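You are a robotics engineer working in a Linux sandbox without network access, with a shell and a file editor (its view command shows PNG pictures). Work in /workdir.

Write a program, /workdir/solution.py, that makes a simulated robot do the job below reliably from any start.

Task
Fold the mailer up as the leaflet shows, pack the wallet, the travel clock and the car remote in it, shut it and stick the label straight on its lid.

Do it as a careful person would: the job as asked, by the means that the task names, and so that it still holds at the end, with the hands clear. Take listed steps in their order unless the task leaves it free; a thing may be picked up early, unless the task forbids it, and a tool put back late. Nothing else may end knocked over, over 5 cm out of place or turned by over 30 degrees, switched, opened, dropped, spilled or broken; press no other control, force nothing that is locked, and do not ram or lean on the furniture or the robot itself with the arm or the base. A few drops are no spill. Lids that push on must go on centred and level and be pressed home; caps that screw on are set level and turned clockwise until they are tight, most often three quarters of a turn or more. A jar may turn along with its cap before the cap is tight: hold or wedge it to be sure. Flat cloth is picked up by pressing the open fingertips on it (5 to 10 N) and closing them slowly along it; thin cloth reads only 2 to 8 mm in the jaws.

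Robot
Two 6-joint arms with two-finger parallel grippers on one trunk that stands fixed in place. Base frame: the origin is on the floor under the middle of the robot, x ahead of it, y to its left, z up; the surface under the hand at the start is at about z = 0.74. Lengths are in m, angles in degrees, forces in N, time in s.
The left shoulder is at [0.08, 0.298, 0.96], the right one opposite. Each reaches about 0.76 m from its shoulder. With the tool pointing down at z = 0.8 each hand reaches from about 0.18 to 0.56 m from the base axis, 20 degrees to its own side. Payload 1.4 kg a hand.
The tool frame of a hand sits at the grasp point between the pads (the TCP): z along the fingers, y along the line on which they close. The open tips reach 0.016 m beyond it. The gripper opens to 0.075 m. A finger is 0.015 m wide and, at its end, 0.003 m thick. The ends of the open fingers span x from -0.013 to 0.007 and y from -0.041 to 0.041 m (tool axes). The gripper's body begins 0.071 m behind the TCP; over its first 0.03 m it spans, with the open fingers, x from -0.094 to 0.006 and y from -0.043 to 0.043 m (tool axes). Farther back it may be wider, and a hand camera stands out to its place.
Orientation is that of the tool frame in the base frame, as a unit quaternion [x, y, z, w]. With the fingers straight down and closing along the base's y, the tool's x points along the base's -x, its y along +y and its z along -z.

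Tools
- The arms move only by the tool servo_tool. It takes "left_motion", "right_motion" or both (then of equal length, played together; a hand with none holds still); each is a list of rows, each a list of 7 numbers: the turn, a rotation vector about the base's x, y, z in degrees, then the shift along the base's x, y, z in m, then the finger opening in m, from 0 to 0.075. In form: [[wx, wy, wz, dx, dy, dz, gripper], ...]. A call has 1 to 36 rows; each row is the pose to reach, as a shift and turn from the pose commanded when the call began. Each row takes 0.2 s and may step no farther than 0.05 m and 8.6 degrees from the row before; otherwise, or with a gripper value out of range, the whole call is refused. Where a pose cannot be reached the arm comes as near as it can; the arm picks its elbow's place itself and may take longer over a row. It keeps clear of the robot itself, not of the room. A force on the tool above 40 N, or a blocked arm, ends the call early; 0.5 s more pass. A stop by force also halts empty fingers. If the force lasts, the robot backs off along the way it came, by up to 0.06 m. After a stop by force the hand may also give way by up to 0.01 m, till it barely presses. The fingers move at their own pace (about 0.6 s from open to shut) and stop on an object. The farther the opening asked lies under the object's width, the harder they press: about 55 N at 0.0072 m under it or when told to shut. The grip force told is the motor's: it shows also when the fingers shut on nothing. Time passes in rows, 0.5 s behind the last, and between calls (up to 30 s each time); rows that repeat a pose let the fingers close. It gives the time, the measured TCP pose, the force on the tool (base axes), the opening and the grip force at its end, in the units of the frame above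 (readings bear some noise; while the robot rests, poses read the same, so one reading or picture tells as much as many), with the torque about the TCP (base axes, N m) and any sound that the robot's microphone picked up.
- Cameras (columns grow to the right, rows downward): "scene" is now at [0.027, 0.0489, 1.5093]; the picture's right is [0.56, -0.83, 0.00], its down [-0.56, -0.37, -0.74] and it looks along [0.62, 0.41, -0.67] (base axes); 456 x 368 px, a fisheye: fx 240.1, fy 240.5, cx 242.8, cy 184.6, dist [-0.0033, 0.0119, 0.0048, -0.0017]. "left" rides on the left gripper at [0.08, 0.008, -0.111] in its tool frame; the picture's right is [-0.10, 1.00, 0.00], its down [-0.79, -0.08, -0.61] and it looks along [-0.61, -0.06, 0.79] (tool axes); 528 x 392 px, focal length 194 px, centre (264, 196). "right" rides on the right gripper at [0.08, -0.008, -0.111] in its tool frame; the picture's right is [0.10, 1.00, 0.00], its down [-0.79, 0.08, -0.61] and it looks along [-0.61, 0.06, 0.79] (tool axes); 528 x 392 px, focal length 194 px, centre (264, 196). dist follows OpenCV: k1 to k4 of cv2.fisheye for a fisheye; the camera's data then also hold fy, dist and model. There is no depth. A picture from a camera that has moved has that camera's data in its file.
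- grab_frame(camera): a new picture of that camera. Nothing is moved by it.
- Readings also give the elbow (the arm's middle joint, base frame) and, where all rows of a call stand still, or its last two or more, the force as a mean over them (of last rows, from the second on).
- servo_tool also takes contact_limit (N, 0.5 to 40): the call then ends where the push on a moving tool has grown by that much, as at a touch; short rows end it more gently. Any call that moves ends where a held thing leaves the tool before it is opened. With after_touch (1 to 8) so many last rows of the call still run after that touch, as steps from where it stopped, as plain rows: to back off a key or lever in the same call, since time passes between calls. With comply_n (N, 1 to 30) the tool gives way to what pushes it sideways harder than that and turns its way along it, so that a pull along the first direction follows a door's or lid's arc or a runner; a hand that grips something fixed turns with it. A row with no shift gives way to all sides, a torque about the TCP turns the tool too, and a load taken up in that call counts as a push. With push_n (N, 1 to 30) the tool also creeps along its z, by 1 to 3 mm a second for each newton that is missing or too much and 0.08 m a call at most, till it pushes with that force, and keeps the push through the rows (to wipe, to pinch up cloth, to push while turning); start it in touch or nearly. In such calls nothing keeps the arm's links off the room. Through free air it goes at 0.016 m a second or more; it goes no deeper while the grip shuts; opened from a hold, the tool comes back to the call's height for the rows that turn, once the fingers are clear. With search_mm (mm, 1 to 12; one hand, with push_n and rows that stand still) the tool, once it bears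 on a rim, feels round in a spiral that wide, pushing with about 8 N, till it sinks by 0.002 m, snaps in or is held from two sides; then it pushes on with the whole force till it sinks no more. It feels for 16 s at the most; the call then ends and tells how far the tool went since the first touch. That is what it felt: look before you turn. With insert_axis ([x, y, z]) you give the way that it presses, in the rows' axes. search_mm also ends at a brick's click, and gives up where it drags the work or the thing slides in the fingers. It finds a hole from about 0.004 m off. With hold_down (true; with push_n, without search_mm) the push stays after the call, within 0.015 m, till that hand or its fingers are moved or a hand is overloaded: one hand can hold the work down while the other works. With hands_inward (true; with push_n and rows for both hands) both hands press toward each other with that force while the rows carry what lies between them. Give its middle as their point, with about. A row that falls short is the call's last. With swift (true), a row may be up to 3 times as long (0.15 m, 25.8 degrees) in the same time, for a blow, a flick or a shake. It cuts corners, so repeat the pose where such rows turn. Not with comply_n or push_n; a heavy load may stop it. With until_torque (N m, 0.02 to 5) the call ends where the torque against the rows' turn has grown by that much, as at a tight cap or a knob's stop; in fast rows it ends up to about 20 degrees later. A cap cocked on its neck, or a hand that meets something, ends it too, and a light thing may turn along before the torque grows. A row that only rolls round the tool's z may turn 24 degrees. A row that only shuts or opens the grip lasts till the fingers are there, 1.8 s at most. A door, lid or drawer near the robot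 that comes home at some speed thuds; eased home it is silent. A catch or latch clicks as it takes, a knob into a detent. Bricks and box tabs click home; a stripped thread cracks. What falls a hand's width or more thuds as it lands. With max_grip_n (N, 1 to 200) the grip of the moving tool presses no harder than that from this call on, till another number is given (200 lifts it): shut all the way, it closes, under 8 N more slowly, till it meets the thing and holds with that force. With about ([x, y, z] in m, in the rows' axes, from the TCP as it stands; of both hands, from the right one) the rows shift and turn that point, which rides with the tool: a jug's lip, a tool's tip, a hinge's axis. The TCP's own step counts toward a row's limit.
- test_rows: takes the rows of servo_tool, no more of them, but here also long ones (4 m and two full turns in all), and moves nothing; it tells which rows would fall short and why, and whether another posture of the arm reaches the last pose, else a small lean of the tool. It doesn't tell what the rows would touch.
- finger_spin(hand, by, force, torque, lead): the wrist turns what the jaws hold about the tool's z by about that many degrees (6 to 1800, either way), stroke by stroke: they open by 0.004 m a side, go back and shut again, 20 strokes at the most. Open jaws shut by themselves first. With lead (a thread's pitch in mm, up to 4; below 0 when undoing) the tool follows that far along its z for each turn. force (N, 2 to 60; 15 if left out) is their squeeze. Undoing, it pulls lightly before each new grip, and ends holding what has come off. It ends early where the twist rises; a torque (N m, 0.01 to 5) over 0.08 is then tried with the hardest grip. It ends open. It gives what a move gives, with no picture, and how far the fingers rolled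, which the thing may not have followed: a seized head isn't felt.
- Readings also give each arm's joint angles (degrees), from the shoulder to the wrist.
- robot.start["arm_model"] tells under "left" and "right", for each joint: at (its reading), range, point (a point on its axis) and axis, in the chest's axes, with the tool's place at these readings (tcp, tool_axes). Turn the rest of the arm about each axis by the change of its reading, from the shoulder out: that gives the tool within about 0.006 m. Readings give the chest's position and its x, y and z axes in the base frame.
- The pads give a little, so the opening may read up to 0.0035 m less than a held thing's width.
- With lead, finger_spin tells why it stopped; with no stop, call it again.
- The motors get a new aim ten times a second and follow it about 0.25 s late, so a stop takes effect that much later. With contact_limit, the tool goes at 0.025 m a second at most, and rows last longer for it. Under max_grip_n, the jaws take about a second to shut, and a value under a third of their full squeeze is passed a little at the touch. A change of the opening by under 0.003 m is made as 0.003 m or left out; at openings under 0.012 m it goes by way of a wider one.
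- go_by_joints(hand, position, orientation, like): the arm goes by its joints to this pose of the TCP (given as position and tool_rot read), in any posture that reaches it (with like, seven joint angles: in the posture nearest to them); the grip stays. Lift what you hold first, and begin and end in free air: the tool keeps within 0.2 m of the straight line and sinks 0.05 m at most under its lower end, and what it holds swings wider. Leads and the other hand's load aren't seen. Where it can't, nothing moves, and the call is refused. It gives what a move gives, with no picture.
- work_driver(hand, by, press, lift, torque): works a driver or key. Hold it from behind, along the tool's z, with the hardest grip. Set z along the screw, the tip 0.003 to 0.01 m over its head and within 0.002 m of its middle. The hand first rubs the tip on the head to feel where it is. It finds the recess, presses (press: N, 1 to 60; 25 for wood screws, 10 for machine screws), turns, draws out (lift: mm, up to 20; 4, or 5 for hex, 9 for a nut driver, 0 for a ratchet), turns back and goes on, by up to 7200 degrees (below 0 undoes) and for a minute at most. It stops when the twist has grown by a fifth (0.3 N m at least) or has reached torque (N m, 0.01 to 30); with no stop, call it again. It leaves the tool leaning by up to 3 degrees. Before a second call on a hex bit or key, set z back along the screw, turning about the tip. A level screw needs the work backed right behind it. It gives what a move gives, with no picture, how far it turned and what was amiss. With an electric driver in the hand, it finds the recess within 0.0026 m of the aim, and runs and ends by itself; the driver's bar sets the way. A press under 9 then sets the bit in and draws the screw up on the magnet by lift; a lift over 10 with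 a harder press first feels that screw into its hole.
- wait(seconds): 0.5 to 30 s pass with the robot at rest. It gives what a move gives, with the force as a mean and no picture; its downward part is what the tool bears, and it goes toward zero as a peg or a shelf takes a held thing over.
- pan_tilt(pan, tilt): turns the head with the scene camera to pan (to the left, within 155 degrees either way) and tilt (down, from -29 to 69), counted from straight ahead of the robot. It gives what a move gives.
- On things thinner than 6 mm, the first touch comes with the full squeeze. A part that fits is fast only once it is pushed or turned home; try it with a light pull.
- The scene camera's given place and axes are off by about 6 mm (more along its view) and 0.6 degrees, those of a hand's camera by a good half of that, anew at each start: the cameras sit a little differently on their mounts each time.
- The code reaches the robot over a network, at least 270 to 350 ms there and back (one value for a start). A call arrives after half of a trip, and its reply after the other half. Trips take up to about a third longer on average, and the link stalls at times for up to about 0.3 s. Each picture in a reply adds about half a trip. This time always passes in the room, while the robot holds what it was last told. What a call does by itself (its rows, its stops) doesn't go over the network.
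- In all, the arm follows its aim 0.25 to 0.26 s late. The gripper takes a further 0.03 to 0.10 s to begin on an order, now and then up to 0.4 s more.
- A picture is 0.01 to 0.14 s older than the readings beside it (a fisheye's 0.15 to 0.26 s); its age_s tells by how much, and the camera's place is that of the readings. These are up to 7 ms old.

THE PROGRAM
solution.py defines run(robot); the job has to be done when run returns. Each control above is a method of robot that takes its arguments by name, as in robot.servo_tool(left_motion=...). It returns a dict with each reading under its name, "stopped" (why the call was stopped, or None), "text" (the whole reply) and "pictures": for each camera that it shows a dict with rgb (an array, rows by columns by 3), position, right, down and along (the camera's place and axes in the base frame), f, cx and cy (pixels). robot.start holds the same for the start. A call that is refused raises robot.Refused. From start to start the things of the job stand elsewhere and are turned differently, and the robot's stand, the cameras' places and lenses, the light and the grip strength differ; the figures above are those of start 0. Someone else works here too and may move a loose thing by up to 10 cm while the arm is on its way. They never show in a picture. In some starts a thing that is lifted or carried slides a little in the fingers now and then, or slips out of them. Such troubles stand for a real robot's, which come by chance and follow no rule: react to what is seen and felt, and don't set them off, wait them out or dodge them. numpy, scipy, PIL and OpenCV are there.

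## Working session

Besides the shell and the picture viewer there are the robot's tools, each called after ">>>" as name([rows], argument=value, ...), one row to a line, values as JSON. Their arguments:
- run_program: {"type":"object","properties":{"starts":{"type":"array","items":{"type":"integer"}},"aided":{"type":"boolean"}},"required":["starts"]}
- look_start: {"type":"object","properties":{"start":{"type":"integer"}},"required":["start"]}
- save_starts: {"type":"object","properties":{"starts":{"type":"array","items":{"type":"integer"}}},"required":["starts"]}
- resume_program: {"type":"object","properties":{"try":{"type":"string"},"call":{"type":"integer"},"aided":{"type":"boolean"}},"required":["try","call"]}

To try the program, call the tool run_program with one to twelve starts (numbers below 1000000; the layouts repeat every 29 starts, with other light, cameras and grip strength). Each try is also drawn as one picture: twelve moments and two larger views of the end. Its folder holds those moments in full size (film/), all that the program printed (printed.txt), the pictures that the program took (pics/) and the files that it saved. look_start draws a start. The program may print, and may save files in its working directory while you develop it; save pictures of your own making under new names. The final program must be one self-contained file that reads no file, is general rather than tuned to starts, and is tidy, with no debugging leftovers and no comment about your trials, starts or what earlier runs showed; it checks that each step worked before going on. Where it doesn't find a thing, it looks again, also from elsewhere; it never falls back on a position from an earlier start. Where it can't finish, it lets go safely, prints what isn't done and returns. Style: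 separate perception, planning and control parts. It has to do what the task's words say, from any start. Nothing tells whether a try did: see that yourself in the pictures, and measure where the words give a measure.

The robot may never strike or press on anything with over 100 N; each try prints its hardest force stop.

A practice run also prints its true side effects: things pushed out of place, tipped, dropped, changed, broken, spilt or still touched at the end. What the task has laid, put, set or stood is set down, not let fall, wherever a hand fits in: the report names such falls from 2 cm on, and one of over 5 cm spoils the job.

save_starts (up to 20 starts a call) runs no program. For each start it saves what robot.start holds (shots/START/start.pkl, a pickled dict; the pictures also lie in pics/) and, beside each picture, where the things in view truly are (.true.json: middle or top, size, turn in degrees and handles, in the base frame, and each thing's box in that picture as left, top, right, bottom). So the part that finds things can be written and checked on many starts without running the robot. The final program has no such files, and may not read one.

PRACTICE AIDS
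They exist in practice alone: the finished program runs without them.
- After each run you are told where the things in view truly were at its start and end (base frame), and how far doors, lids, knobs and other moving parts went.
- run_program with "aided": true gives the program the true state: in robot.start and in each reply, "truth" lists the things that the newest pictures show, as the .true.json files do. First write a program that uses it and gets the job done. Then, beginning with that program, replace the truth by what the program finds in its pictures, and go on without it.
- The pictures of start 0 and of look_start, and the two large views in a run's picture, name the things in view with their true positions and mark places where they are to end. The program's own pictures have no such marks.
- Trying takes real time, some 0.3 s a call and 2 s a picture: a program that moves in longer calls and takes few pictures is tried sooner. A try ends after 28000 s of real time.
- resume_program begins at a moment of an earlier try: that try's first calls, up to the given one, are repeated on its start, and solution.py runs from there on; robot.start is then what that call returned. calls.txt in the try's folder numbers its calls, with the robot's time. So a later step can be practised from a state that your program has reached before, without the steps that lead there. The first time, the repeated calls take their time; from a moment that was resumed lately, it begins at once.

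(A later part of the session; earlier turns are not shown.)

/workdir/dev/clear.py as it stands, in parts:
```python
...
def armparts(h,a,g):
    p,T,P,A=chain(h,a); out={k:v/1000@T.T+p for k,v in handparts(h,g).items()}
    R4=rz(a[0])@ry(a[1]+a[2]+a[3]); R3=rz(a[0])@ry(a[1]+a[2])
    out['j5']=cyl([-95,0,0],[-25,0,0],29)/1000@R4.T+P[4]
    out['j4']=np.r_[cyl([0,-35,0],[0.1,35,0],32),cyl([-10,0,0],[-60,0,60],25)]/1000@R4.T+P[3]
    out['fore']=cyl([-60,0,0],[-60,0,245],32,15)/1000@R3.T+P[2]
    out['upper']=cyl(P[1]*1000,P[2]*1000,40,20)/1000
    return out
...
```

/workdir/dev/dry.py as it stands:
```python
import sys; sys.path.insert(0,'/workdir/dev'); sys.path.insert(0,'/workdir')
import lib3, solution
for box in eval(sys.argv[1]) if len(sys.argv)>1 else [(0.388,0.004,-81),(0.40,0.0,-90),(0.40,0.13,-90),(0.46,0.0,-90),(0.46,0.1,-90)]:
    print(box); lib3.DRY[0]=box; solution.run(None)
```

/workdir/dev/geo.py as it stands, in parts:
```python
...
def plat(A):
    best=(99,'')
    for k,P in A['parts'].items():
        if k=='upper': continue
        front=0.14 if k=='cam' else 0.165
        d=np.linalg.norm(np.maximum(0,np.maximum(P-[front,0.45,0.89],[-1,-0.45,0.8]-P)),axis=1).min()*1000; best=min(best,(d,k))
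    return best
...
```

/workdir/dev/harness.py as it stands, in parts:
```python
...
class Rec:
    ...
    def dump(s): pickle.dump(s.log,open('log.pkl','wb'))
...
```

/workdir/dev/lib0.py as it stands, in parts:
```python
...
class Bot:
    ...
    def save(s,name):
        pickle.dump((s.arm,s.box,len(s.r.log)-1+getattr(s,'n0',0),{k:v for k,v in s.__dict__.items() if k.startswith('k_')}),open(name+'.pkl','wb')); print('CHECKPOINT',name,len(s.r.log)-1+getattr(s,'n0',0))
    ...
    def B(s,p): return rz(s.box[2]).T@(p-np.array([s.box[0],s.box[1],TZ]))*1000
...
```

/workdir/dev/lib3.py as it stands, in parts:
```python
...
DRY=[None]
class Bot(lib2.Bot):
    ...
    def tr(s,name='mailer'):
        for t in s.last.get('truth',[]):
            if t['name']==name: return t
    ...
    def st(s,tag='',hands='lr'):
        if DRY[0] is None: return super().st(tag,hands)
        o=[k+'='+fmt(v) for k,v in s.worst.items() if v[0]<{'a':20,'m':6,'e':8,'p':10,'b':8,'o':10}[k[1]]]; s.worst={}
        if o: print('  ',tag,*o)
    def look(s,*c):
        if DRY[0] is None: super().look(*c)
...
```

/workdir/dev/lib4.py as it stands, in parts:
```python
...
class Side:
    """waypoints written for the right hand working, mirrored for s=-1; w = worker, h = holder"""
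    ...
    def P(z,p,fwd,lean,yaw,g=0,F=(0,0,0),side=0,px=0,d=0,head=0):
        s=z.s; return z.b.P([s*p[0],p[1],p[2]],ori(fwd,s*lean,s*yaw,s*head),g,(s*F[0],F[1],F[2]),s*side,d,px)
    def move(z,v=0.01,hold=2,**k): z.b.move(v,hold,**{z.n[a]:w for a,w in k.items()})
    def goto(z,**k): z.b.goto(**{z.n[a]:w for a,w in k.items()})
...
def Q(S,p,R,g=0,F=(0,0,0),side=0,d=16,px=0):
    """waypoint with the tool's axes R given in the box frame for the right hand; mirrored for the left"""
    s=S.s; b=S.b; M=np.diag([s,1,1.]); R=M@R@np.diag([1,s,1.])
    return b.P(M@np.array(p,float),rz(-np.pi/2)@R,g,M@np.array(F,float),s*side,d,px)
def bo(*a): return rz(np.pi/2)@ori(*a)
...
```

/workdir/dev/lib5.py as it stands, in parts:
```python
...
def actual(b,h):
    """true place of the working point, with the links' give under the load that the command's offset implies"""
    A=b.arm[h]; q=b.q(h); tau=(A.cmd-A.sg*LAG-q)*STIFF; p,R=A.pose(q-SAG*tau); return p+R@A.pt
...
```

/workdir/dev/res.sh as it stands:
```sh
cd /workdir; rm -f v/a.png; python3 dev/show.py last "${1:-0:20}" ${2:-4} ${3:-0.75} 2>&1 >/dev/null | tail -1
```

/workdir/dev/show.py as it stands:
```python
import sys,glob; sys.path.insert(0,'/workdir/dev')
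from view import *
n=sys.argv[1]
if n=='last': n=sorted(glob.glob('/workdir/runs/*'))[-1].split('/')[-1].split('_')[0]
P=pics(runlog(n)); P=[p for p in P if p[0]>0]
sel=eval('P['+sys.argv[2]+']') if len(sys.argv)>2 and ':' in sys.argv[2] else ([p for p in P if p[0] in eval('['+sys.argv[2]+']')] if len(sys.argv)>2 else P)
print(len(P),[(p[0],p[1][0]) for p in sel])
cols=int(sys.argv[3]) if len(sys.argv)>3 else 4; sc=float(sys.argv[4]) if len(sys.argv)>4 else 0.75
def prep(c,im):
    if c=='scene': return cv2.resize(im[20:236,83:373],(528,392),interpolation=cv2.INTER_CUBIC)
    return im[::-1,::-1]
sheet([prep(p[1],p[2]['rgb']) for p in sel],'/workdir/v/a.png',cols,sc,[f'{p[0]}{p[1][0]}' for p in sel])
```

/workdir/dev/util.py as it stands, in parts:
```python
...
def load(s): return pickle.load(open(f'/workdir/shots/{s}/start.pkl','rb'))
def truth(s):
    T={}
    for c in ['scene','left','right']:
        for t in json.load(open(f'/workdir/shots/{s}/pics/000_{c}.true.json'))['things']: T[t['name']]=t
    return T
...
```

>>> resume_program(try="083_start11", call=278, aided=true)

```text
start 11: the program ran to its end; ended at 799 s after 23 calls; force stops 0; side effects: none; picture: runs/085_start11/film.png
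truly, at the start (base frame, m): mailer middle [0.388, 0.004, 0.741], turned -81.0 degrees; wallet middle [0.401, 0.49, 0.748], turned 153.0 degrees; mailer inside top [0.392, 0.005, 0.743], turned -81.0 degrees; travel clock middle [0.325, 0.33, 0.748], turned 50.0 degrees; car remote middle [0.535, -0.195, 0.748], turned 34.0 degrees; label middle [0.376, -0.354, 0.815], turned -106.0 degrees; mailer left inner wall middle [0.355, 0.213, 0.741], turned to -0.0 degrees (shut 90.0, open 0.0); mailer left wall top middle [0.361, 0.175, 0.741], turned to -0.0 degrees (shut 90.0, open 0.0); mailer left outer wall middle [0.367, 0.137, 0.741], turned to -0.0 degrees (shut 90.0, open 0.0); label feeder middle [0.422, -0.367, 0.777], turned -106.0 degrees; mailer left back ear middle [0.451, 0.133, 0.741], turned to 0.0 degrees (shut 90.0, open 0.0); mailer left front ear middle [0.288, 0.107, 0.741], turned to -0.0 degrees (shut 90.0, open 0.0); mailer left lid wing middle [0.534, 0.142, 0.741], turned to 0.0 degrees (shut 90.0, open 0.0); mailer back wall middle [0.471, 0.018, 0.741], turned to -0.0 degrees (shut 90.0, open 0.0); mailer front wall middle [0.305, -0.009, 0.741], turned to 0.0 degrees (shut 90.0, open 0.0); mailer lid middle [0.553, 0.031, 0.741], turned to -0.0 degrees (shut 90.0, open 0.0)
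truly, at the end (base frame, m): wallet middle [0.401, 0.49, 0.748], turned 153.0 degrees; travel clock middle [0.325, 0.33, 0.748], turned 50.0 degrees; car remote middle [0.535, -0.195, 0.748], turned 34.0 degrees; label middle [0.376, -0.354, 0.815], turned -106.0 degrees; mailer lid middle [0.406, 0.033, 0.81], turned to 91.4 degrees (shut 90.0, open 0.0); mailer front wall middle [0.357, 0.033, 0.777], turned to 89.3 degrees (shut 90.0, open 0.0); mailer tuck flap middle [0.36, 0.033, 0.776], turned to 88.2 degrees (shut 90.0, open 0.0); mailer right wall top middle [0.405, -0.063, 0.812], turned to 91.3 degrees (shut 90.0, open 0.0); mailer left wall top middle [0.407, 0.128, 0.812], turned to 93.2 degrees (shut 90.0, open 0.0); mailer back wall middle [0.454, 0.032, 0.777], turned to 91.1 degrees (shut 90.0, open 0.0); mailer left lid wing middle [0.409, 0.12, 0.785], turned to 89.2 degrees (shut 90.0, open 0.0); mailer right inner wall middle [0.405, -0.059, 0.778], turned to 88.2 degrees (shut 90.0, open 0.0); mailer right outer wall middle [0.405, -0.066, 0.777], turned to 89.6 degrees (shut 90.0, open 0.0); mailer left inner wall middle [0.407, 0.124, 0.778], turned to 86.2 degrees (shut 90.0, open 0.0); mailer left outer wall middle [0.407, 0.131, 0.777], turned to 89.6 degrees (shut 90.0, open 0.0); mailer leaflet middle [0.633, 0.542, 0.873], turned -88.0 degrees
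truly, parts that move: mailer left inner wall turns from 90 (shut) to 0 (open) degrees: -0 at the start, -0 to 86.2 on the way, 86.2 at the end; mailer left wall top turns from 90 (shut) to 0 (open) degrees: -0 at the start, -0 to 93.3 on the way, 93.2 at the end; mailer left outer wall turns from 90 (shut) to 0 (open) degrees: -0 at the start, -0 to 89.6 on the way, 89.6 at the end; mailer left back ear turns from 90 (shut) to 0 (open) degrees: 0 at the start, 0 to 0 on the way, 0 at the end; mailer left front ear turns from 90 (shut) to 0 (open) degrees: -0 at the start, -0 to 89.4 on the way, 89.4 at the end; mailer left lid wing turns from 90 (shut) to 0 (open) degrees: 0 at the start, 0 to 89.2 on the way, 89.2 at the end; mailer back wall turns from 90 (shut) to 0 (open) degrees: -0 at the start, -0 to 91.1 on the way, 91.1 at the end; mailer front wall turns from 90 (shut) to 0 (open) degrees: 0 at the start, 0 to 90.3 on the way, 89.3 at the end
over [-1, 35, 86, 76] [  0.  38. 211.] [  3.  36. 205.] [0. 0. 0.] 0.0746 [ 2. -5.  2.] 
b125 [-1, 148, 86, 72] [  0.  21. 136.] [  7.  27. 132.] [0. 0. 0.] 0.0749 [5. 1. 2.] 
off [-1, 79, 86, 72] [  0.  18. 183.] [  2.  15. 181.] [0. 0. 0.] 0.0746 [5. 1. 2.] 
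b115 [-1, 115, 86, 71] [  0.  18. 154.] [  3.  19. 153.] [-0.   2.  -0.1] 0.0747 [5. 3. 2.] 
STOP stopped in row 11 (right hand): the held thing left the tool
V [-1, 132, 86, 75] [  0.  19. 151.] [  4.  18. 143.] [0. 0. 0.] 0.0317 [-0. -2.  2.] 
CHECKPOINT V 288
p40 [31, 134, 88, 88] [ -0. -24. 113.] [  1. -18. 115.] [0. 0. 0.] 0.0317 [-2. -4.  2.] 
p70 [68, 130, 89, 89] [  0. -35.  71.] [  2. -34.  71.] [ 0.  0. -4.] 0.0314 [-2. -4.  1.] 
CHECKPOINT in 295
let [72, 104, 89, 89] [ -0. -17.  98.] [  3. -15.  92.] [0. 0. 0.] 0.0603 [-1. -5.  1.] 
p90 [92, 88, 89, 89] [ -0. -22.  74.] [  1. -19.  72.] [0. 0. 0.] 0.0603 [-1. -5.  1.] 
f12 [92, 88, 89, 89] [ -0. -22.  74.] [  1. -18.  72.] [0. 0. 0.] 0.0603 [-1. -5.  1.] 
f20 [92, 88, 89, 89] [ -0. -22.  74.] [  0. -19.  72.] [0. 0. 0.] 0.0603 [-1. -5.  1.] 
up [91, 88, 89, 89] [ -0. -14. 130.] [  2. -14. 130.] [0. 0. 0.] 0.0603 [-2. -5.  1.] 
CHECKPOINT shut 301
```

```bash
cd /workdir; python3 - <<'E'
import sys; sys.path.insert(0,'dev')
from util import *
for s in (11,0):
  T=truth(s)
  for k in T:
    if 'mailer' not in k or k in('mailer','mailer inside','mailer lid'): print(s,T[k])
E
cat > solution.py <<'E'
import sys; sys.path.insert(0,'/workdir/dev')
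from lib5 import *
def run(robot):
    b=Bot(robot); b.load('/workdir/runs/085_start11/shut.pkl'); R,L=Side(b,1),Side(b,-1); S=R
    try:
        b.k_box=b.box.copy(); b.box=np.array([0.376,-0.354,D(-106)])
        for p,o in (([0,-20,200],(0,0,0)),([0,-30,110],(0,0,0)),([10,-50,100],(35,0,0)),([75,-25,90],(20,60,90)),([-65,-35,100],(20,-20,-90))):
            b.goto(r=R.P(p,*o,75)); b.st('v'); b.look('r')
    finally: b.r.dump()
E
python3 dev/dry.py "[(0.41,0.035,-89)]"
```

```text
11 {'name': 'mailer', 'centre': [0.388, 0.004, 0.741], 'size': [0.196, 0.098, 0.003], 'yaw': -81.0, 'tilt': 0, 'foot_top_z': [0.74, 0.743], 'box': [421, 149, 528, 201]}
11 {'name': 'wallet', 'centre': [0.401, 0.49, 0.748], 'size': [0.092, 0.056, 0.016], 'yaw': 153.0, 'tilt': 0, 'foot_top_z': [0.74, 0.756]}
11 {'name': 'mailer inside', 'top': [0.392, 0.005, 0.743], 'size': [0.152, 0.071], 'yaw': -81.0}
11 {'name': 'travel clock', 'centre': [0.325, 0.33, 0.748], 'size': [0.072, 0.05, 0.016], 'yaw': 50.0, 'tilt': 0, 'foot_top_z': [0.74, 0.756]}
11 {'name': 'car remote', 'centre': [0.535, -0.195, 0.748], 'size': [0.078, 0.034, 0.016], 'yaw': 34.0, 'tilt': 0, 'foot_top_z': [0.74, 0.756], 'box': [354, 217, 370, 234]}
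11 {'name': 'label', 'centre': [0.376, -0.354, 0.815], 'size': [0.062, 0.07, 0.0], 'yaw': -106.0, 'tilt': 0, 'foot_top_z': [0.815, 0.816], 'box': [285, 167, 341, 209]}
11 {'name': 'label feeder', 'centre': [0.422, -0.367, 0.777], 'size': [0.12, 0.118, 0.075], 'yaw': -106.0, 'tilt': 0, 'foot_top_z': [0.74, 0.815], 'box': [256, 159, 344, 239]}
11 {'name': 'mailer lid', 'centre': [0.553, 0.031, 0.741], 'moves': 'turns', 'axis': [0.16, -0.99, 0.0], 'pivot': [0.506, 0.023, 0.741], 'now': -0.0, 'shut_open': [90.0, 0.0], 'box': [403, 215, 492, 249]}
0 {'name': 'mailer', 'centre': [0.415, 0.146, 0.741], 'size': [0.196, 0.098, 0.003], 'yaw': 22.0, 'tilt': 0, 'foot_top_z': [0.74, 0.743], 'box': [466, 161, 528, 238]}
0 {'name': 'wallet', 'centre': [0.37, 0.535, 0.748], 'size': [0.092, 0.056, 0.016], 'yaw': -57.0, 'tilt': 0, 'foot_top_z': [0.74, 0.756]}
0 {'name': 'mailer inside', 'top': [0.414, 0.15, 0.743], 'size': [0.152, 0.071], 'yaw': 22.0}
0 {'name': 'travel clock', 'centre': [0.541, 0.518, 0.748], 'size': [0.072, 0.05, 0.016], 'yaw': -55.0, 'tilt': 0, 'foot_top_z': [0.74, 0.756]}
0 {'name': 'car remote', 'centre': [0.407, -0.11, 0.748], 'size': [0.078, 0.034, 0.016], 'yaw': 50.0, 'tilt': 0, 'foot_top_z': [0.74, 0.756], 'box': [378, 172, 409, 203]}
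0 {'name': 'label', 'centre': [0.441, -0.235, 0.815], 'size': [0.062, 0.07, 0.0], 'yaw': -90.0, 'tilt': 0, 'foot_top_z': [0.815, 0.816], 'box': [335, 203, 363, 222]}
0 {'name': 'mailer lid', 'centre': [0.353, 0.302, 0.741], 'moves': 'turns', 'axis': [0.93, 0.37, 0.0], 'pivot': [0.371, 0.257, 0.741], 'now': -0.0, 'shut_open': [90.0, 0.0]}
0 {'name': 'label feeder', 'centre': [0.489, -0.235, 0.777], 'size': [0.12, 0.118, 0.075], 'yaw': -90.0, 'tilt': 0, 'foot_top_z': [0.74, 0.815], 'box': [289, 192, 370, 257]}
(0.41, 0.035, -89)
UNREACHABLE right [ 0.325 -0.432  0.838] [ -51.797   31.814  114.82    69.616  -51.875 -160.19 ]
   v rm=-42:J6
UNREACHABLE right [ 0.357 -0.275  0.854] [ 14.204   0.892 135.141  35.602  28.647 118.386]
   v rm=-34:J6
```

```bash
cd /workdir; python3 - <<'E'
s=open('/workdir/solution.py').read()
s=s.replace("([75,-25,90],(20,60,90)),([-65,-35,100],(20,-20,-90))","([60,-45,90],(0,60,0)),([0,-60,85],(50,0,70))")
open('/workdir/solution.py','w').write(s)
E
python3 dev/dry.py "[(0.41,0.035,-89)]"
cat > dev/t19.py <<'E'
from lib5 import *
import util
L=[]
for s in range(29):
    T=util.truth(s)
    if 'label' in T: L.append((s,*T['label']['centre'][:2],T['label']['yaw']))
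def mg(h,p,R):
    a,m=ik(h,p,R); A=dict(h=h,a=a,parts=geo.armparts(h,a,0.03)); return np.degrees(m),geo.plat(A)[0]
print('cases: (fwd,lean,yaw,head)')
C=[(45,0,90,0),(55,0,90,0),(65,0,90,0),(45,0,-90,0),(55,0,-90,0),(65,0,-90,0),(0,60,0,-45),(0,60,0,0),(0,-60,0,45)]
print(C)
for s,x,y,yaw in L+[('box',0.41,0.035,-90),('box',0.46,-0.05,-90),('box',0.46,-0.15,-90)]:
    b=Bot(None); b.box=np.array([x,y,D(yaw)]); o=[]
    for c in C:
        w=b.P([0,-22,75],ori(*c)); o.append('%4.0f/%2.0f'%mg('right',w[0],w[1]))
    print(s,x,y,yaw,*o)
E
cd dev; python3 t19.py
```

```text
(0.41, 0.035, -89)
UNREACHABLE right [ 0.307 -0.334  0.835] [ 17.172 -15.435 174.499 -25.692  26.015 -50.877]
   v rm=1:J3
cases: (fwd,lean,yaw,head)
[(45, 0, 90, 0), (55, 0, 90, 0), (65, 0, 90, 0), (45, 0, -90, 0), (55, 0, -90, 0), (65, 0, -90, 0), (0, 60, 0, -45), (0, 60, 0, 0), (0, -60, 0, 45)]
0 0.441 -0.235 -90.0   24/96   17/53   10/ 9   18/95   10/51   -2/ 7   32/99   25/99   29/99
1 0.351 -0.435 -96.0    4/39   -4/ 9  -31/ 0   16/34   10/ 6    6/ 0   29/24   -6/99   11/35
2 0.463 -0.438 -96.0   20/99   19/66    9/23   35/99   28/64   20/22   29/99  -29/99   37/99
3 0.325 -0.467 -105.0    2/28   -6/ 2  -41/ 0   14/20    7/ 0    4/ 0   28/ 0   -3/96   11/17
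4 0.574 -0.28 -111.0   57/99   53/99   43/99    9/99   11/99   15/99   48/99   28/99   19/99
5 0.393 -0.44 -80.0   -7/61   -5/26   -1/ 1   35/90   30/65   26/34   26/90  -39/99   10/38
6 0.58 -0.202 -108.0   59/99   52/99   46/99    3/99    6/99   10/99   43/99   30/99   -4/99
7 0.514 -0.169 -53.0   11/99   13/99   16/76   51/99   44/99   35/99   28/99  -48/99   42/99
8 0.647 -0.343 -76.0   14/99   16/99   19/99   50/99   47/99   43/99   -3/99 -107/99   51/99
9 0.698 -0.304 -85.0   27/99   27/99   27/99   37/99   35/99   34/99    5/99 -110/99   28/99
10 0.423 -0.48 -55.0  -51/99  -55/99  -59/97   43/99   33/99   23/99  -33/99  -48/99   15/28
11 0.376 -0.354 -106.0    9/66    1/31  -13/ 5    4/48   -4/17  -35/ 0   23/39   24/85   28/69
12 0.522 -0.246 -95.0   44/99   36/99   25/77   21/99   22/99   17/71   44/99   19/99   30/99
13 0.496 -0.341 -71.0    7/99    9/87   13/47   45/99   39/99   34/78   28/99  -35/99   32/99
14 0.518 -0.36 -98.0   34/99   30/99   18/79   33/99   30/99   17/63   36/99  -17/99   35/99
15 0.51 -0.266 -85.0   33/99   27/95   15/57   35/99   28/99   16/67   35/99  -19/99   35/99
16 0.551 -0.308 -91.0   33/99   33/99   23/99   33/99   32/99   23/99   36/99  -20/99   36/99
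17 0.537 -0.186 -105.0   58/99   51/99   45/99    2/99    5/99   10/85   42/99   29/99   16/99
18 0.378 -0.28 -89.0    6/54   -1/20  -22/ 0    5/55   -3/21  -32/ 0   27/53   19/99   29/58
19 0.394 -0.334 -87.0    7/64   -1/28  -25/ 1   13/67    6/32   -3/ 6   28/71    2/99   23/72
20 0.564 -0.142 -106.0   56/99   48/99   42/99   -3/99    0/99    6/99   39/99   32/99  -17/99
21 0.574 -0.328 -94.0   34/99   33/99   27/99   32/99   31/99   27/99   37/99  -30/99   36/99
22 0.571 -0.322 -54.0  -10/99   -6/99   -0/99   52/99   44/99   37/99  -22/99  -91/99   35/99
23 0.469 -0.274 -67.0   13/99   14/70    8/28   35/99   28/97   24/58   28/99  -33/99   29/78
24 0.609 -0.213 -125.0   40/99   42/99   34/99  -16/99  -13/99   -6/99   31/99   38/99  -59/99
25 0.455 -0.386 -92.0   22/99   14/59    3/16   28/99   21/59   14/16   29/99  -17/99   35/99
27 0.583 -0.244 -101.0   50/99   47/99   39/99   15/99   17/99   20/99   52/99    6/99   29/99
28 0.542 -0.422 -120.0   49/99   46/99   34/99   17/99   18/99   20/94   49/99   17/99   29/99
box 0.41 0.035 -90   49/77   40/42   32/23  -18/77  -15/42   -9/21   32/61   37/99  -21/74
box 0.46 -0.05 -90   55/99   48/81   41/41   -2/99    1/71    6/30   35/99   30/99   15/99
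box 0.46 -0.15 -90   40/99   33/70   29/28   11/99   13/63   13/19   32/99   28/99   28/99
```

```bash
cd /workdir; python3 - <<'E'
s=open('/workdir/solution.py').read()
s=s.replace(",([0,-60,85],(50,0,70))",",([45,-65,85],(0,60,0,-45))")
open('/workdir/solution.py','w').write(s)
E
python3 dev/dry.py "[(0.41,0.035,-89)]"
```

```text
(0.41, 0.035, -89)Traceback (most recent call last):
  File "/workdir/dev/dry.py", line 4, in <module>
    print(box); lib3.DRY[0]=box; solution.run(None)
                                 ~~~~~~~~~~~~^^^^^^
  File "/workdir/solution.py", line 8, in run
    b.goto(r=R.P(p,*o,75)); b.st('v'); b.look('r')
             ~~~^^^^^^^^^
  File "/workdir/dev/lib4.py", line 8, in P
    s=z.s; return z.b.P([s*p[0],p[1],p[2]],ori(fwd,s*lean,s*yaw,s*head),g,(s*F[0],F[1],F[2]),s*side,d,px)
                                                                             ~^^^
TypeError: 'int' object is not subscriptable
```

>>> resume_program(try="085_start11", call=301, aided=true)

```text
start 11: the program crashed; ended at 812 s after 8 calls; force stops 0; side effects: none; picture: runs/086_start11/film.png
truly, at the start (base frame, m): mailer middle [0.388, 0.004, 0.741], turned -81.0 degrees; wallet middle [0.401, 0.49, 0.748], turned 153.0 degrees; mailer inside top [0.392, 0.005, 0.743], turned -81.0 degrees; travel clock middle [0.325, 0.33, 0.748], turned 50.0 degrees; car remote middle [0.535, -0.195, 0.748], turned 34.0 degrees; label middle [0.376, -0.354, 0.815], turned -106.0 degrees; mailer left inner wall middle [0.355, 0.213, 0.741], turned to -0.0 degrees (shut 90.0, open 0.0); mailer left wall top middle [0.361, 0.175, 0.741], turned to -0.0 degrees (shut 90.0, open 0.0); mailer left outer wall middle [0.367, 0.137, 0.741],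 turned to -0.0 degrees (shut 90.0, open 0.0); label feeder middle [0.422, -0.367, 0.777], turned -106.0 degrees; mailer left back ear middle [0.451, 0.133, 0.741], turned to 0.0 degrees (shut 90.0, open 0.0); mailer left front ear middle [0.288, 0.107, 0.741], turned to -0.0 degrees (shut 90.0, open 0.0); mailer left lid wing middle [0.534, 0.142, 0.741], turned to 0.0 degrees (shut 90.0, open 0.0); mailer back wall middle [0.471, 0.018, 0.741], turned to -0.0 degrees (shut 90.0, open 0.0); mailer front wall middle [0.305, -0.009, 0.741], turned to 0.0 degrees (shut 90.0, open 0.0); mailer lid middle [0.553, 0.031, 0.741], turned to -0.0 degrees (shut 90.0, open 0.0)
truly, at the end (base frame, m): wallet middle [0.401, 0.49, 0.748], turned 153.0 degrees; travel clock middle [0.325, 0.33, 0.748], turned 50.0 degrees; car remote middle [0.535, -0.195, 0.748], turned 34.0 degrees; label middle [0.376, -0.354, 0.815], turned -106.0 degrees; label feeder middle [0.422, -0.367, 0.777], turned -106.0 degrees; mailer left wall top middle [0.407, 0.128, 0.812], turned to 93.2 degrees (shut 90.0, open 0.0); mailer left outer wall middle [0.407, 0.131, 0.777], turned to 89.6 degrees (shut 90.0, open 0.0); mailer left lid wing middle [0.409, 0.12, 0.785], turned to 89.2 degrees (shut 90.0, open 0.0); mailer left inner wall middle [0.407, 0.124, 0.778], turned to 86.2 degrees (shut 90.0, open 0.0); mailer lid middle [0.406, 0.033, 0.81], turned to 91.4 degrees (shut 90.0, open 0.0); mailer front wall middle [0.357, 0.033, 0.777], turned to 89.3 degrees (shut 90.0, open 0.0); mailer right wall top middle [0.405, -0.063, 0.812], turned to 91.3 degrees (shut 90.0, open 0.0); mailer right outer wall middle [0.405, -0.066, 0.777], turned to 89.6 degrees (shut 90.0, open 0.0); mailer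 right inner wall middle [0.405, -0.059, 0.778], turned to 88.2 degrees (shut 90.0, open 0.0); mailer leaflet middle [0.633, 0.542, 0.873], turned -88.0 degrees
truly, parts that move: mailer left inner wall turns from 90 (shut) to 0 (open) degrees: -0 at the start, -0 to 86.2 on the way, 86.2 at the end; mailer left wall top turns from 90 (shut) to 0 (open) degrees: -0 at the start, -0 to 93.3 on the way, 93.2 at the end; mailer left outer wall turns from 90 (shut) to 0 (open) degrees: -0 at the start, -0 to 89.6 on the way, 89.6 at the end; mailer left back ear turns from 90 (shut) to 0 (open) degrees: 0 at the start, 0 to 0 on the way, 0 at the end; mailer left front ear turns from 90 (shut) to 0 (open) degrees: -0 at the start, -0 to 89.4 on the way, 89.4 at the end; mailer left lid wing turns from 90 (shut) to 0 (open) degrees: 0 at the start, 0 to 89.2 on the way, 89.2 at the end; mailer back wall turns from 90 (shut) to 0 (open) degrees: -0 at the start, -0 to 91.1 on the way, 91.1 at the end; mailer front wall turns from 90 (shut) to 0 (open) degrees: 0 at the start, 0 to 90.3 on the way, 89.3 at the end
v l [-590 -174  201] [ 1 -1  0] r [ 32 -27 200] [0 1 0] bw=91 fw=89 l=91 liw=86 llw=89 low=90 lwt=93 row=90 rwt=91 tf=88 [-380  -78    1] 15 0
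v l [-590 -174  201] [ 0  0 -1] r [ 32 -35 109] [0 1 0] fw=89 l=91 liw=86 llw=89 low=90 lwt=93 riw=88 row=90 rwt=91 tf=88 [-380  -78    1] 15 0
v l [-590 -174  201] [ 0 -1  0] r [ 41 -55  98] [ 0  1 -1] bw=91 fw=89 l=91 liw=86 llw=89 low=90 lwt=93 row=90 rwt=91 tf=88 [-380  -78    1] 15 0
v l [-590 -174  201] [ 1 -1 -1] r [ 76 -50  64] [-3 -3  2] bw=91 fw=89 l=91 liw=86 llw=89 low=90 lwt=93 row=90 rwt=91 tf=88 [-380  -78    1] 15 0
Traceback (most recent call last):
  File "solution.py", line 8, in run
    b.goto(r=R.P(p,*o,75)); b.st('v'); b.look('r')
             ~~~^^^^^^^^^
  File "/workdir/dev/lib4.py", line 8, in P
    s=z.s; return z.b.P([s*p[0],p[1],p[2]],ori(fwd,s*lean,s*yaw,s*head),g,(s*F[0],F[1],F[2]),s*side,d,px)
                                                                             ~^^^
TypeError: 'int' object is not subscriptable
```

```bash
cd /workdir; sh dev/res.sh 0:6 3 1.0
```

```text
(no output)
```

View /workdir/v/a.png

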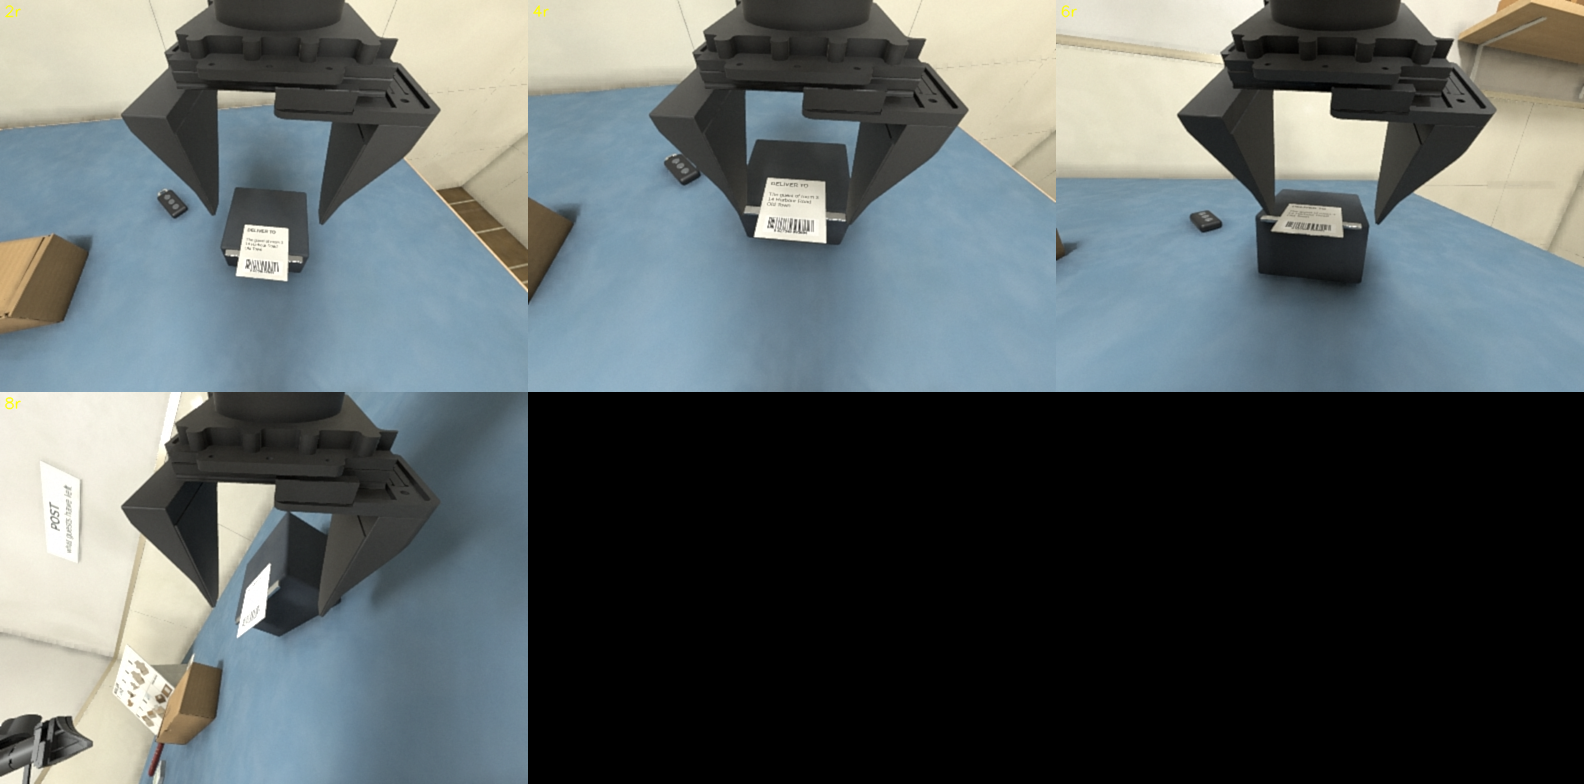

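```bash
cd /workdir; cat >> dev/lib5.py <<'E'
def lpin(S,g,back=0,up=0,ln=68,hd=-45,x=19,y=-22,z=75.3):
    R=bo(0,ln,0,hd); u=R[:,2]*[1,1,0]; u/=np.linalg.norm(u)
    return Q(S,np.array([x,y,z+up-3*np.cos(D(ln))])-back*u,R,g,d=0)
E
cat > solution.py <<'E'
import sys; sys.path.insert(0,'/workdir/dev')
from lib5 import *
def run(robot):
    b=Bot(robot); b.load('/workdir/runs/085_start11/shut.pkl'); R,L=Side(b,1),Side(b,-1); S=R
    def rep(tag):
        if DRY[0]: return b.st(tag)
        t=b.tr('label'); print(tag,b.B(actual(b,'right')).round(1),b.last['right_width'],np.round(b.last['right_contact_force']),(b.B(np.array(t['centre'])).round(),t['yaw'],t['tilt'],t['size'],t['foot_top_z']) if t else '',b.last.get('heard',''))
    try:
        b.k_box=b.box.copy(); b.box=np.array([0.376,-0.354,D(-106)])
        b.goto(r=lpin(S,26,40,70)); b.goto(l=L.P([230,10,150],0,35,0,75)); S.move(w=[lpin(S,26,40)]); S.move(w=[lpin(S,26)]); rep('at'); b.look('r','l')
        S.move(w=[lpin(S,0)],hold=4); rep('shut'); b.look('r','l'); b.save('pin')
        S.move(0.003,w=[lpin(S,0,0,12)]); rep('12'); b.look('r','l')
        S.move(0.005,w=[lpin(S,0,0,40)]); rep('40'); b.look('r','l'); b.save('up')
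    finally: b.r.dump()
E
python3 dev/dry.py "[(0.41,0.035,-89)]"
```

```text
(0.41, 0.035, -89)
UNREACHABLE left [ 0.452 -0.127  0.903] [-36.915  74.087  13.967  78.266  33.006 -23.578]
   at rp=0:cam le=-0:far
```

```bash
cd /workdir; sed -i "s/b.goto(r=lpin(S,26,40,70)); b.goto(l=L.P(\[230,10,150\],0,35,0,75));/b.goto(r=lpin(S,26,30,70)); b.st('a'); b.goto(l=L.P([290,-20,130],0,50,0,75)); b.st('b');/; s/S.move(w=\[lpin(S,26,40)\])/S.move(w=[lpin(S,26,30)])/" solution.py; python3 dev/dry.py "[(0.41,0.035,-89)]"; sed -i "s/hd=-45,x=19/hd=-35,x=19/" dev/lib5.py;  python3 dev/dry.py "[(0.41,0.035,-89)]"
```

```text
(0.41, 0.035, -89)
   at rp=5:cam
(0.41, 0.035, -89)
   at rp=8:cam
```

>>> resume_program(try="085_start11", call=301, aided=true)

```text
start 11: the program crashed; ended at 809 s after 3 calls; force stops 0; side effects: none; picture: runs/087_start11/film.png
truly, at the start (base frame, m): mailer middle [0.388, 0.004, 0.741], turned -81.0 degrees; wallet middle [0.401, 0.49, 0.748], turned 153.0 degrees; mailer inside top [0.392, 0.005, 0.743], turned -81.0 degrees; travel clock middle [0.325, 0.33, 0.748], turned 50.0 degrees; car remote middle [0.535, -0.195, 0.748], turned 34.0 degrees; label middle [0.376, -0.354, 0.815], turned -106.0 degrees; mailer left inner wall middle [0.355, 0.213, 0.741], turned to -0.0 degrees (shut 90.0, open 0.0); mailer left wall top middle [0.361, 0.175, 0.741], turned to -0.0 degrees (shut 90.0, open 0.0); mailer left outer wall middle [0.367, 0.137, 0.741], turned to -0.0 degrees (shut 90.0, open 0.0); label feeder middle [0.422, -0.367, 0.777], turned -106.0 degrees; mailer left back ear middle [0.451, 0.133, 0.741], turned to 0.0 degrees (shut 90.0, open 0.0); mailer left front ear middle [0.288, 0.107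, 0.741], turned to -0.0 degrees (shut 90.0, open 0.0); mailer left lid wing middle [0.534, 0.142, 0.741], turned to 0.0 degrees (shut 90.0, open 0.0); mailer back wall middle [0.471, 0.018, 0.741], turned to -0.0 degrees (shut 90.0, open 0.0); mailer front wall middle [0.305, -0.009, 0.741], turned to 0.0 degrees (shut 90.0, open 0.0); mailer lid middle [0.553, 0.031, 0.741], turned to -0.0 degrees (shut 90.0, open 0.0)
truly, at the end (base frame, m): wallet middle [0.401, 0.49, 0.748], turned 153.0 degrees; travel clock middle [0.325, 0.33, 0.748], turned 50.0 degrees; car remote middle [0.535, -0.195, 0.748], turned 34.0 degrees; label middle [0.376, -0.354, 0.815], turned -106.0 degrees; mailer right wall top middle [0.405, -0.063, 0.812], turned to 91.3 degrees (shut 90.0, open 0.0); mailer right inner wall middle [0.405, -0.059, 0.778], turned to 88.2 degrees (shut 90.0, open 0.0); mailer right outer wall middle [0.405, -0.066, 0.777], turned to 89.6 degrees (shut 90.0, open 0.0); mailer lid middle [0.406, 0.033, 0.81], turned to 91.4 degrees (shut 90.0, open 0.0); label feeder middle [0.422, -0.367, 0.777], turned -106.0 degrees; mailer front wall middle [0.357, 0.033, 0.777], turned to 89.3 degrees (shut 90.0, open 0.0); mailer left wall top middle [0.407, 0.128, 0.812], turned to 93.2 degrees (shut 90.0, open 0.0); mailer left lid wing middle [0.409, 0.12, 0.785], turned to 89.2 degrees (shut 90.0, open 0.0); mailer left outer wall middle [0.407, 0.131, 0.777], turned to 89.6 degrees (shut 90.0, open 0.0)
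truly, parts that move: mailer left inner wall turns from 90 (shut) to 0 (open) degrees: -0 at the start, -0 to 86.2 on the way, 86.2 at the end; mailer left wall top turns from 90 (shut) to 0 (open) degrees: -0 at the start, -0 to 93.2 on the way, 93.2 at the end; mailer left outer wall turns from 90 (shut) to 0 (open) degrees: -0 at the start, -0 to 89.6 on the way, 89.6 at the end; mailer left back ear turns from 90 (shut) to 0 (open) degrees: 0 at the start, 0 to 0 on the way, 0 at the end; mailer left front ear turns from 90 (shut) to 0 (open) degrees: -0 at the start, -0 to -0 on the way, -0 at the end; mailer left lid wing turns from 90 (shut) to 0 (open) degrees: 0 at the start, 0 to 89.2 on the way, 89.2 at the end; mailer back wall turns from 90 (shut) to 0 (open) degrees: -0 at the start, -0 to 91.1 on the way, 91.1 at the end; mailer front wall turns from 90 (shut) to 0 (open) degrees: 0 at the start, 0 to 89.3 on the way, 89.3 at the end
a l [-590 -174  201] [ 0 -1  0] r [ 49 -51 118] [1 1 0] bw=91 fw=89 l=91 liw=86 llw=89 low=90 lwt=93 riw=88 row=90 rwt=91 tf=88
b l [-288  -23  132] [0 0 0] r [ 49 -51 118] [ 0  0 -1] bw=91 fw=89 l=91 liw=86 llw=89 low=90 lwt=93 riw=88 row=90 rwt=91 tf=88
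NOTE right hand out of reach, approached as far as the arm can row 5 (row 5: the arm would meet the robot's body; short by 0.009 m and 0.0 degrees)
Traceback (most recent call last):
  File "solution.py", line 10, in run
    b.goto(r=lpin(S,26,30,70)); b.st('a'); b.goto(l=L.P([290,-20,130],0,50,0,75)); b.st('b'); S.move(w=[lpin(S,26,30)]); S.move(w=[lpin(S,26)]); rep('at'); b.look('r','l')
                                                                                              ~~~~~~^^^^^^^^^^^^^^^^^^^
  File "/workdir/dev/lib4.py", line 9, in move
    def move(z,v=0.01,hold=2,**k): z.b.move(v,hold,**{z.n[a]:w for a,w in k.items()})
                                   ~~~~~~~~^^^^^^^^^^^^^^^^^^^^^^^^^^^^^^^^^^^^^^^^^^
  File "/workdir/dev/lib2.py", line 25, in move
    s.play({{'l':'left','r':'right'}[h]:s.lpath({'l':'left','r':'right'}[h],w,v) for h,w in k.items()},hold)
    ~~~~~~^^^^^^^^^^^^^^^^^^^^^^^^^^^^^^^^^^^^^^^^^^^^^^^^^^^^^^^^^^^^^^^^^^^^^^^^^^^^^^^^^^^^^^^^^^^^^^^^^^
  File "/workdir/dev/lib3.py", line 23, in play
    if DRY[0] is None: return super().play(paths,hold,**kw)
                              ~~~~~~~~~~~~^^^^^^^^^^^^^^^^^
  File "/workdir/dev/lib1.py", line 15, in play
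    return super().play(out,hold,**kw)
           ~~~~~~~~~~~~^^^^^^^^^^^^^^^
  File "/workdir/dev/lib0.py", line 70, in play
    if 'out of reach' in k: raise RuntimeError(k)
                            ^^^^^^^^^^^^^^^^^^^^^
RuntimeError: right hand out of reach, approached as far as the arm can
```

```bash
cd /workdir; sh dev/res.sh 0:8 4 0.9
```

```text
ValueError: max() iterable argument is empty
```

View /workdir/v/a.png

```text
The path /workdir/v/a.png does not exist. Please provide a valid path.
```

```bash
cd /workdir; cat >> dev/lib5.py <<'E'
def lpin(S,g,back=0,up=0,fw=45,yaw=90,x=0,y=-24,z=75.3):
    R=bo(fw,0,yaw)
    return Q(S,np.array([x,y-back,z+up]),R,g,d=0)
E
cat > solution.py <<'E'
import sys; sys.path.insert(0,'/workdir/dev')
from lib5 import *
def run(robot):
    b=Bot(robot); b.load('/workdir/runs/085_start11/shut.pkl'); R,L=Side(b,1),Side(b,-1); S=R
    def rep(tag):
        if DRY[0]: return b.st(tag)
        t=b.tr('label'); print(tag,b.B(actual(b,'right')).round(1),b.last['right_width'],np.round(b.last['right_contact_force']),(b.B(np.array(t['centre'])).round(),t['yaw'],t['tilt'],t['size'],t['foot_top_z']) if t else '',b.last.get('heard',''))
    try:
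        b.k_box=b.box.copy(); b.box=np.array([0.376,-0.354,D(-106)])
        b.goto(r=lpin(S,44,0,70,fw=42)); b.goto(l=L.P([290,-20,130],0,50,0,75)); S.move(w=[lpin(S,44,3,3,fw=42)]); S.move(w=[lpin(S,44,fw=42)]); rep('at'); b.look('r')
        S.move(w=[lpin(S,0,fw=42)],hold=4); rep('shut'); b.look('r','l'); b.save('pin')
        S.move(0.003,w=[lpin(S,0,0,12,fw=42)]); rep('12'); b.look('r')
        S.move(0.005,w=[lpin(S,0,0,40,fw=42)]); rep('40'); b.look('r','l'); b.save('up')
    finally: b.r.dump()
E
python3 dev/dry.py "[(0.41,0.035,-89)]"
```

```text
(0.41, 0.035, -89)
```

>>> resume_program(try="085_start11", call=301, aided=true)

```text
start 11: the program crashed; ended at 811 s after 6 calls; force stops 1, the hardest at 40 N; side effects: post label is still touched; picture: runs/088_start11/film.png
truly, at the start (base frame, m): mailer middle [0.388, 0.004, 0.741], turned -81.0 degrees; wallet middle [0.401, 0.49, 0.748], turned 153.0 degrees; mailer inside top [0.392, 0.005, 0.743], turned -81.0 degrees; travel clock middle [0.325, 0.33, 0.748], turned 50.0 degrees; car remote middle [0.535, -0.195, 0.748], turned 34.0 degrees; label middle [0.376, -0.354, 0.815], turned -106.0 degrees; mailer left inner wall middle [0.355, 0.213, 0.741], turned to -0.0 degrees (shut 90.0, open 0.0); mailer left wall top middle [0.361, 0.175, 0.741], turned to -0.0 degrees (shut 90.0, open 0.0); mailer left outer wall middle [0.367, 0.137, 0.741], turned to -0.0 degrees (shut 90.0, open 0.0); label feeder middle [0.422, -0.367, 0.777], turned -106.0 degrees; mailer left back ear middle [0.451, 0.133, 0.741], turned to 0.0 degrees (shut 90.0, open 0.0); mailer left front ear middle [0.288, 0.107, 0.741], turned to -0.0 degrees (shut 90.0, open 0.0); mailer left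 lid wing middle [0.534, 0.142, 0.741], turned to 0.0 degrees (shut 90.0, open 0.0); mailer back wall middle [0.471, 0.018, 0.741], turned to -0.0 degrees (shut 90.0, open 0.0); mailer front wall middle [0.305, -0.009, 0.741], turned to 0.0 degrees (shut 90.0, open 0.0); mailer lid middle [0.553, 0.031, 0.741], turned to -0.0 degrees (shut 90.0, open 0.0)
truly, at the end (base frame, m): wallet middle [0.401, 0.49, 0.748], turned 153.0 degrees; travel clock middle [0.325, 0.33, 0.748], turned 50.0 degrees; car remote middle [0.535, -0.195, 0.748], turned 34.0 degrees; label middle [0.38, -0.355, 0.825], turned -108.0 degrees; mailer right wall top middle [0.405, -0.063, 0.812], turned to 91.3 degrees (shut 90.0, open 0.0); label feeder middle [0.422, -0.367, 0.777], turned -106.0 degrees; mailer right inner wall middle [0.405, -0.059, 0.778], turned to 88.2 degrees (shut 90.0, open 0.0); mailer right outer wall middle [0.405, -0.066, 0.777], turned to 89.6 degrees (shut 90.0, open 0.0); mailer lid middle [0.406, 0.033, 0.81], turned to 91.4 degrees (shut 90.0, open 0.0); mailer front wall middle [0.357, 0.033, 0.777], turned to 89.3 degrees (shut 90.0, open 0.0); mailer left wall top middle [0.407, 0.128, 0.812], turned to 93.2 degrees (shut 90.0, open 0.0); mailer left lid wing middle [0.409, 0.12, 0.785], turned to 89.2 degrees (shut 90.0, open 0.0); mailer left outer wall middle [0.407, 0.131, 0.777], turned to 89.6 degrees (shut 90.0, open 0.0)
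truly, parts that move: mailer left inner wall turns from 90 (shut) to 0 (open) degrees: -0 at the start, -0 to 86.2 on the way, 86.2 at the end; mailer left wall top turns from 90 (shut) to 0 (open) degrees: -0 at the start, -0 to 93.2 on the way, 93.2 at the end; mailer left outer wall turns from 90 (shut) to 0 (open) degrees: -0 at the start, -0 to 89.6 on the way, 89.6 at the end; mailer left back ear turns from 90 (shut) to 0 (open) degrees: 0 at the start, 0 to 0 on the way, 0 at the end; mailer left front ear turns from 90 (shut) to 0 (open) degrees: -0 at the start, -0 to -0 on the way, -0 at the end; mailer left lid wing turns from 90 (shut) to 0 (open) degrees: 0 at the start, 0 to 89.2 on the way, 89.2 at the end; mailer back wall turns from 90 (shut) to 0 (open) degrees: -0 at the start, -0 to 91.1 on the way, 91.1 at the end; mailer front wall turns from 90 (shut) to 0 (open) degrees: 0 at the start, 0 to 89.3 on the way, 89.3 at the end
at [ -0.2 -23.7  75.9] 0.0443 [-1.  1.  1.] (array([ 0.,  0., 75.]), -106.0, 0, [0.062, 0.07, 0.0], [0.815, 0.816]) 
Traceback (most recent call last):
  File "solution.py", line 11, in run
    S.move(w=[lpin(S,0,fw=42)],hold=4); rep('shut'); b.look('r','l'); b.save('pin')
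    ~~~~~~^^^^^^^^^^^^^^^^^^^^^^^^^^^^
  File "/workdir/dev/lib4.py", line 9, in move
    def move(z,v=0.01,hold=2,**k): z.b.move(v,hold,**{z.n[a]:w for a,w in k.items()})
                                   ~~~~~~~~^^^^^^^^^^^^^^^^^^^^^^^^^^^^^^^^^^^^^^^^^^
  File "/workdir/dev/lib2.py", line 25, in move
    s.play({{'l':'left','r':'right'}[h]:s.lpath({'l':'left','r':'right'}[h],w,v) for h,w in k.items()},hold)
    ~~~~~~^^^^^^^^^^^^^^^^^^^^^^^^^^^^^^^^^^^^^^^^^^^^^^^^^^^^^^^^^^^^^^^^^^^^^^^^^^^^^^^^^^^^^^^^^^^^^^^^^^
  File "/workdir/dev/lib3.py", line 23, in play
    if DRY[0] is None: return super().play(paths,hold,**kw)
                              ~~~~~~~~~~~~^^^^^^^^^^^^^^^^^
  File "/workdir/dev/lib1.py", line 15, in play
    return super().play(out,hold,**kw)
           ~~~~~~~~~~~~^^^^^^^^^^^^^^^
  File "/workdir/dev/lib0.py", line 61, in play
    if 'held thing' not in s.last['stopped']: raise RuntimeError(s.last['stopped'])
                                              ^^^^^^^^^^^^^^^^^^^^^^^^^^^^^^^^^^^^^
RuntimeError: stopped in row 1 (right hand): the force on the tool passed its limit at 40 N (the readings are from after the stop); the commanded pose is now the measured one
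```

```bash
cd /workdir; sh dev/res.sh 0:8 3 1
```

```text
(no output)
```

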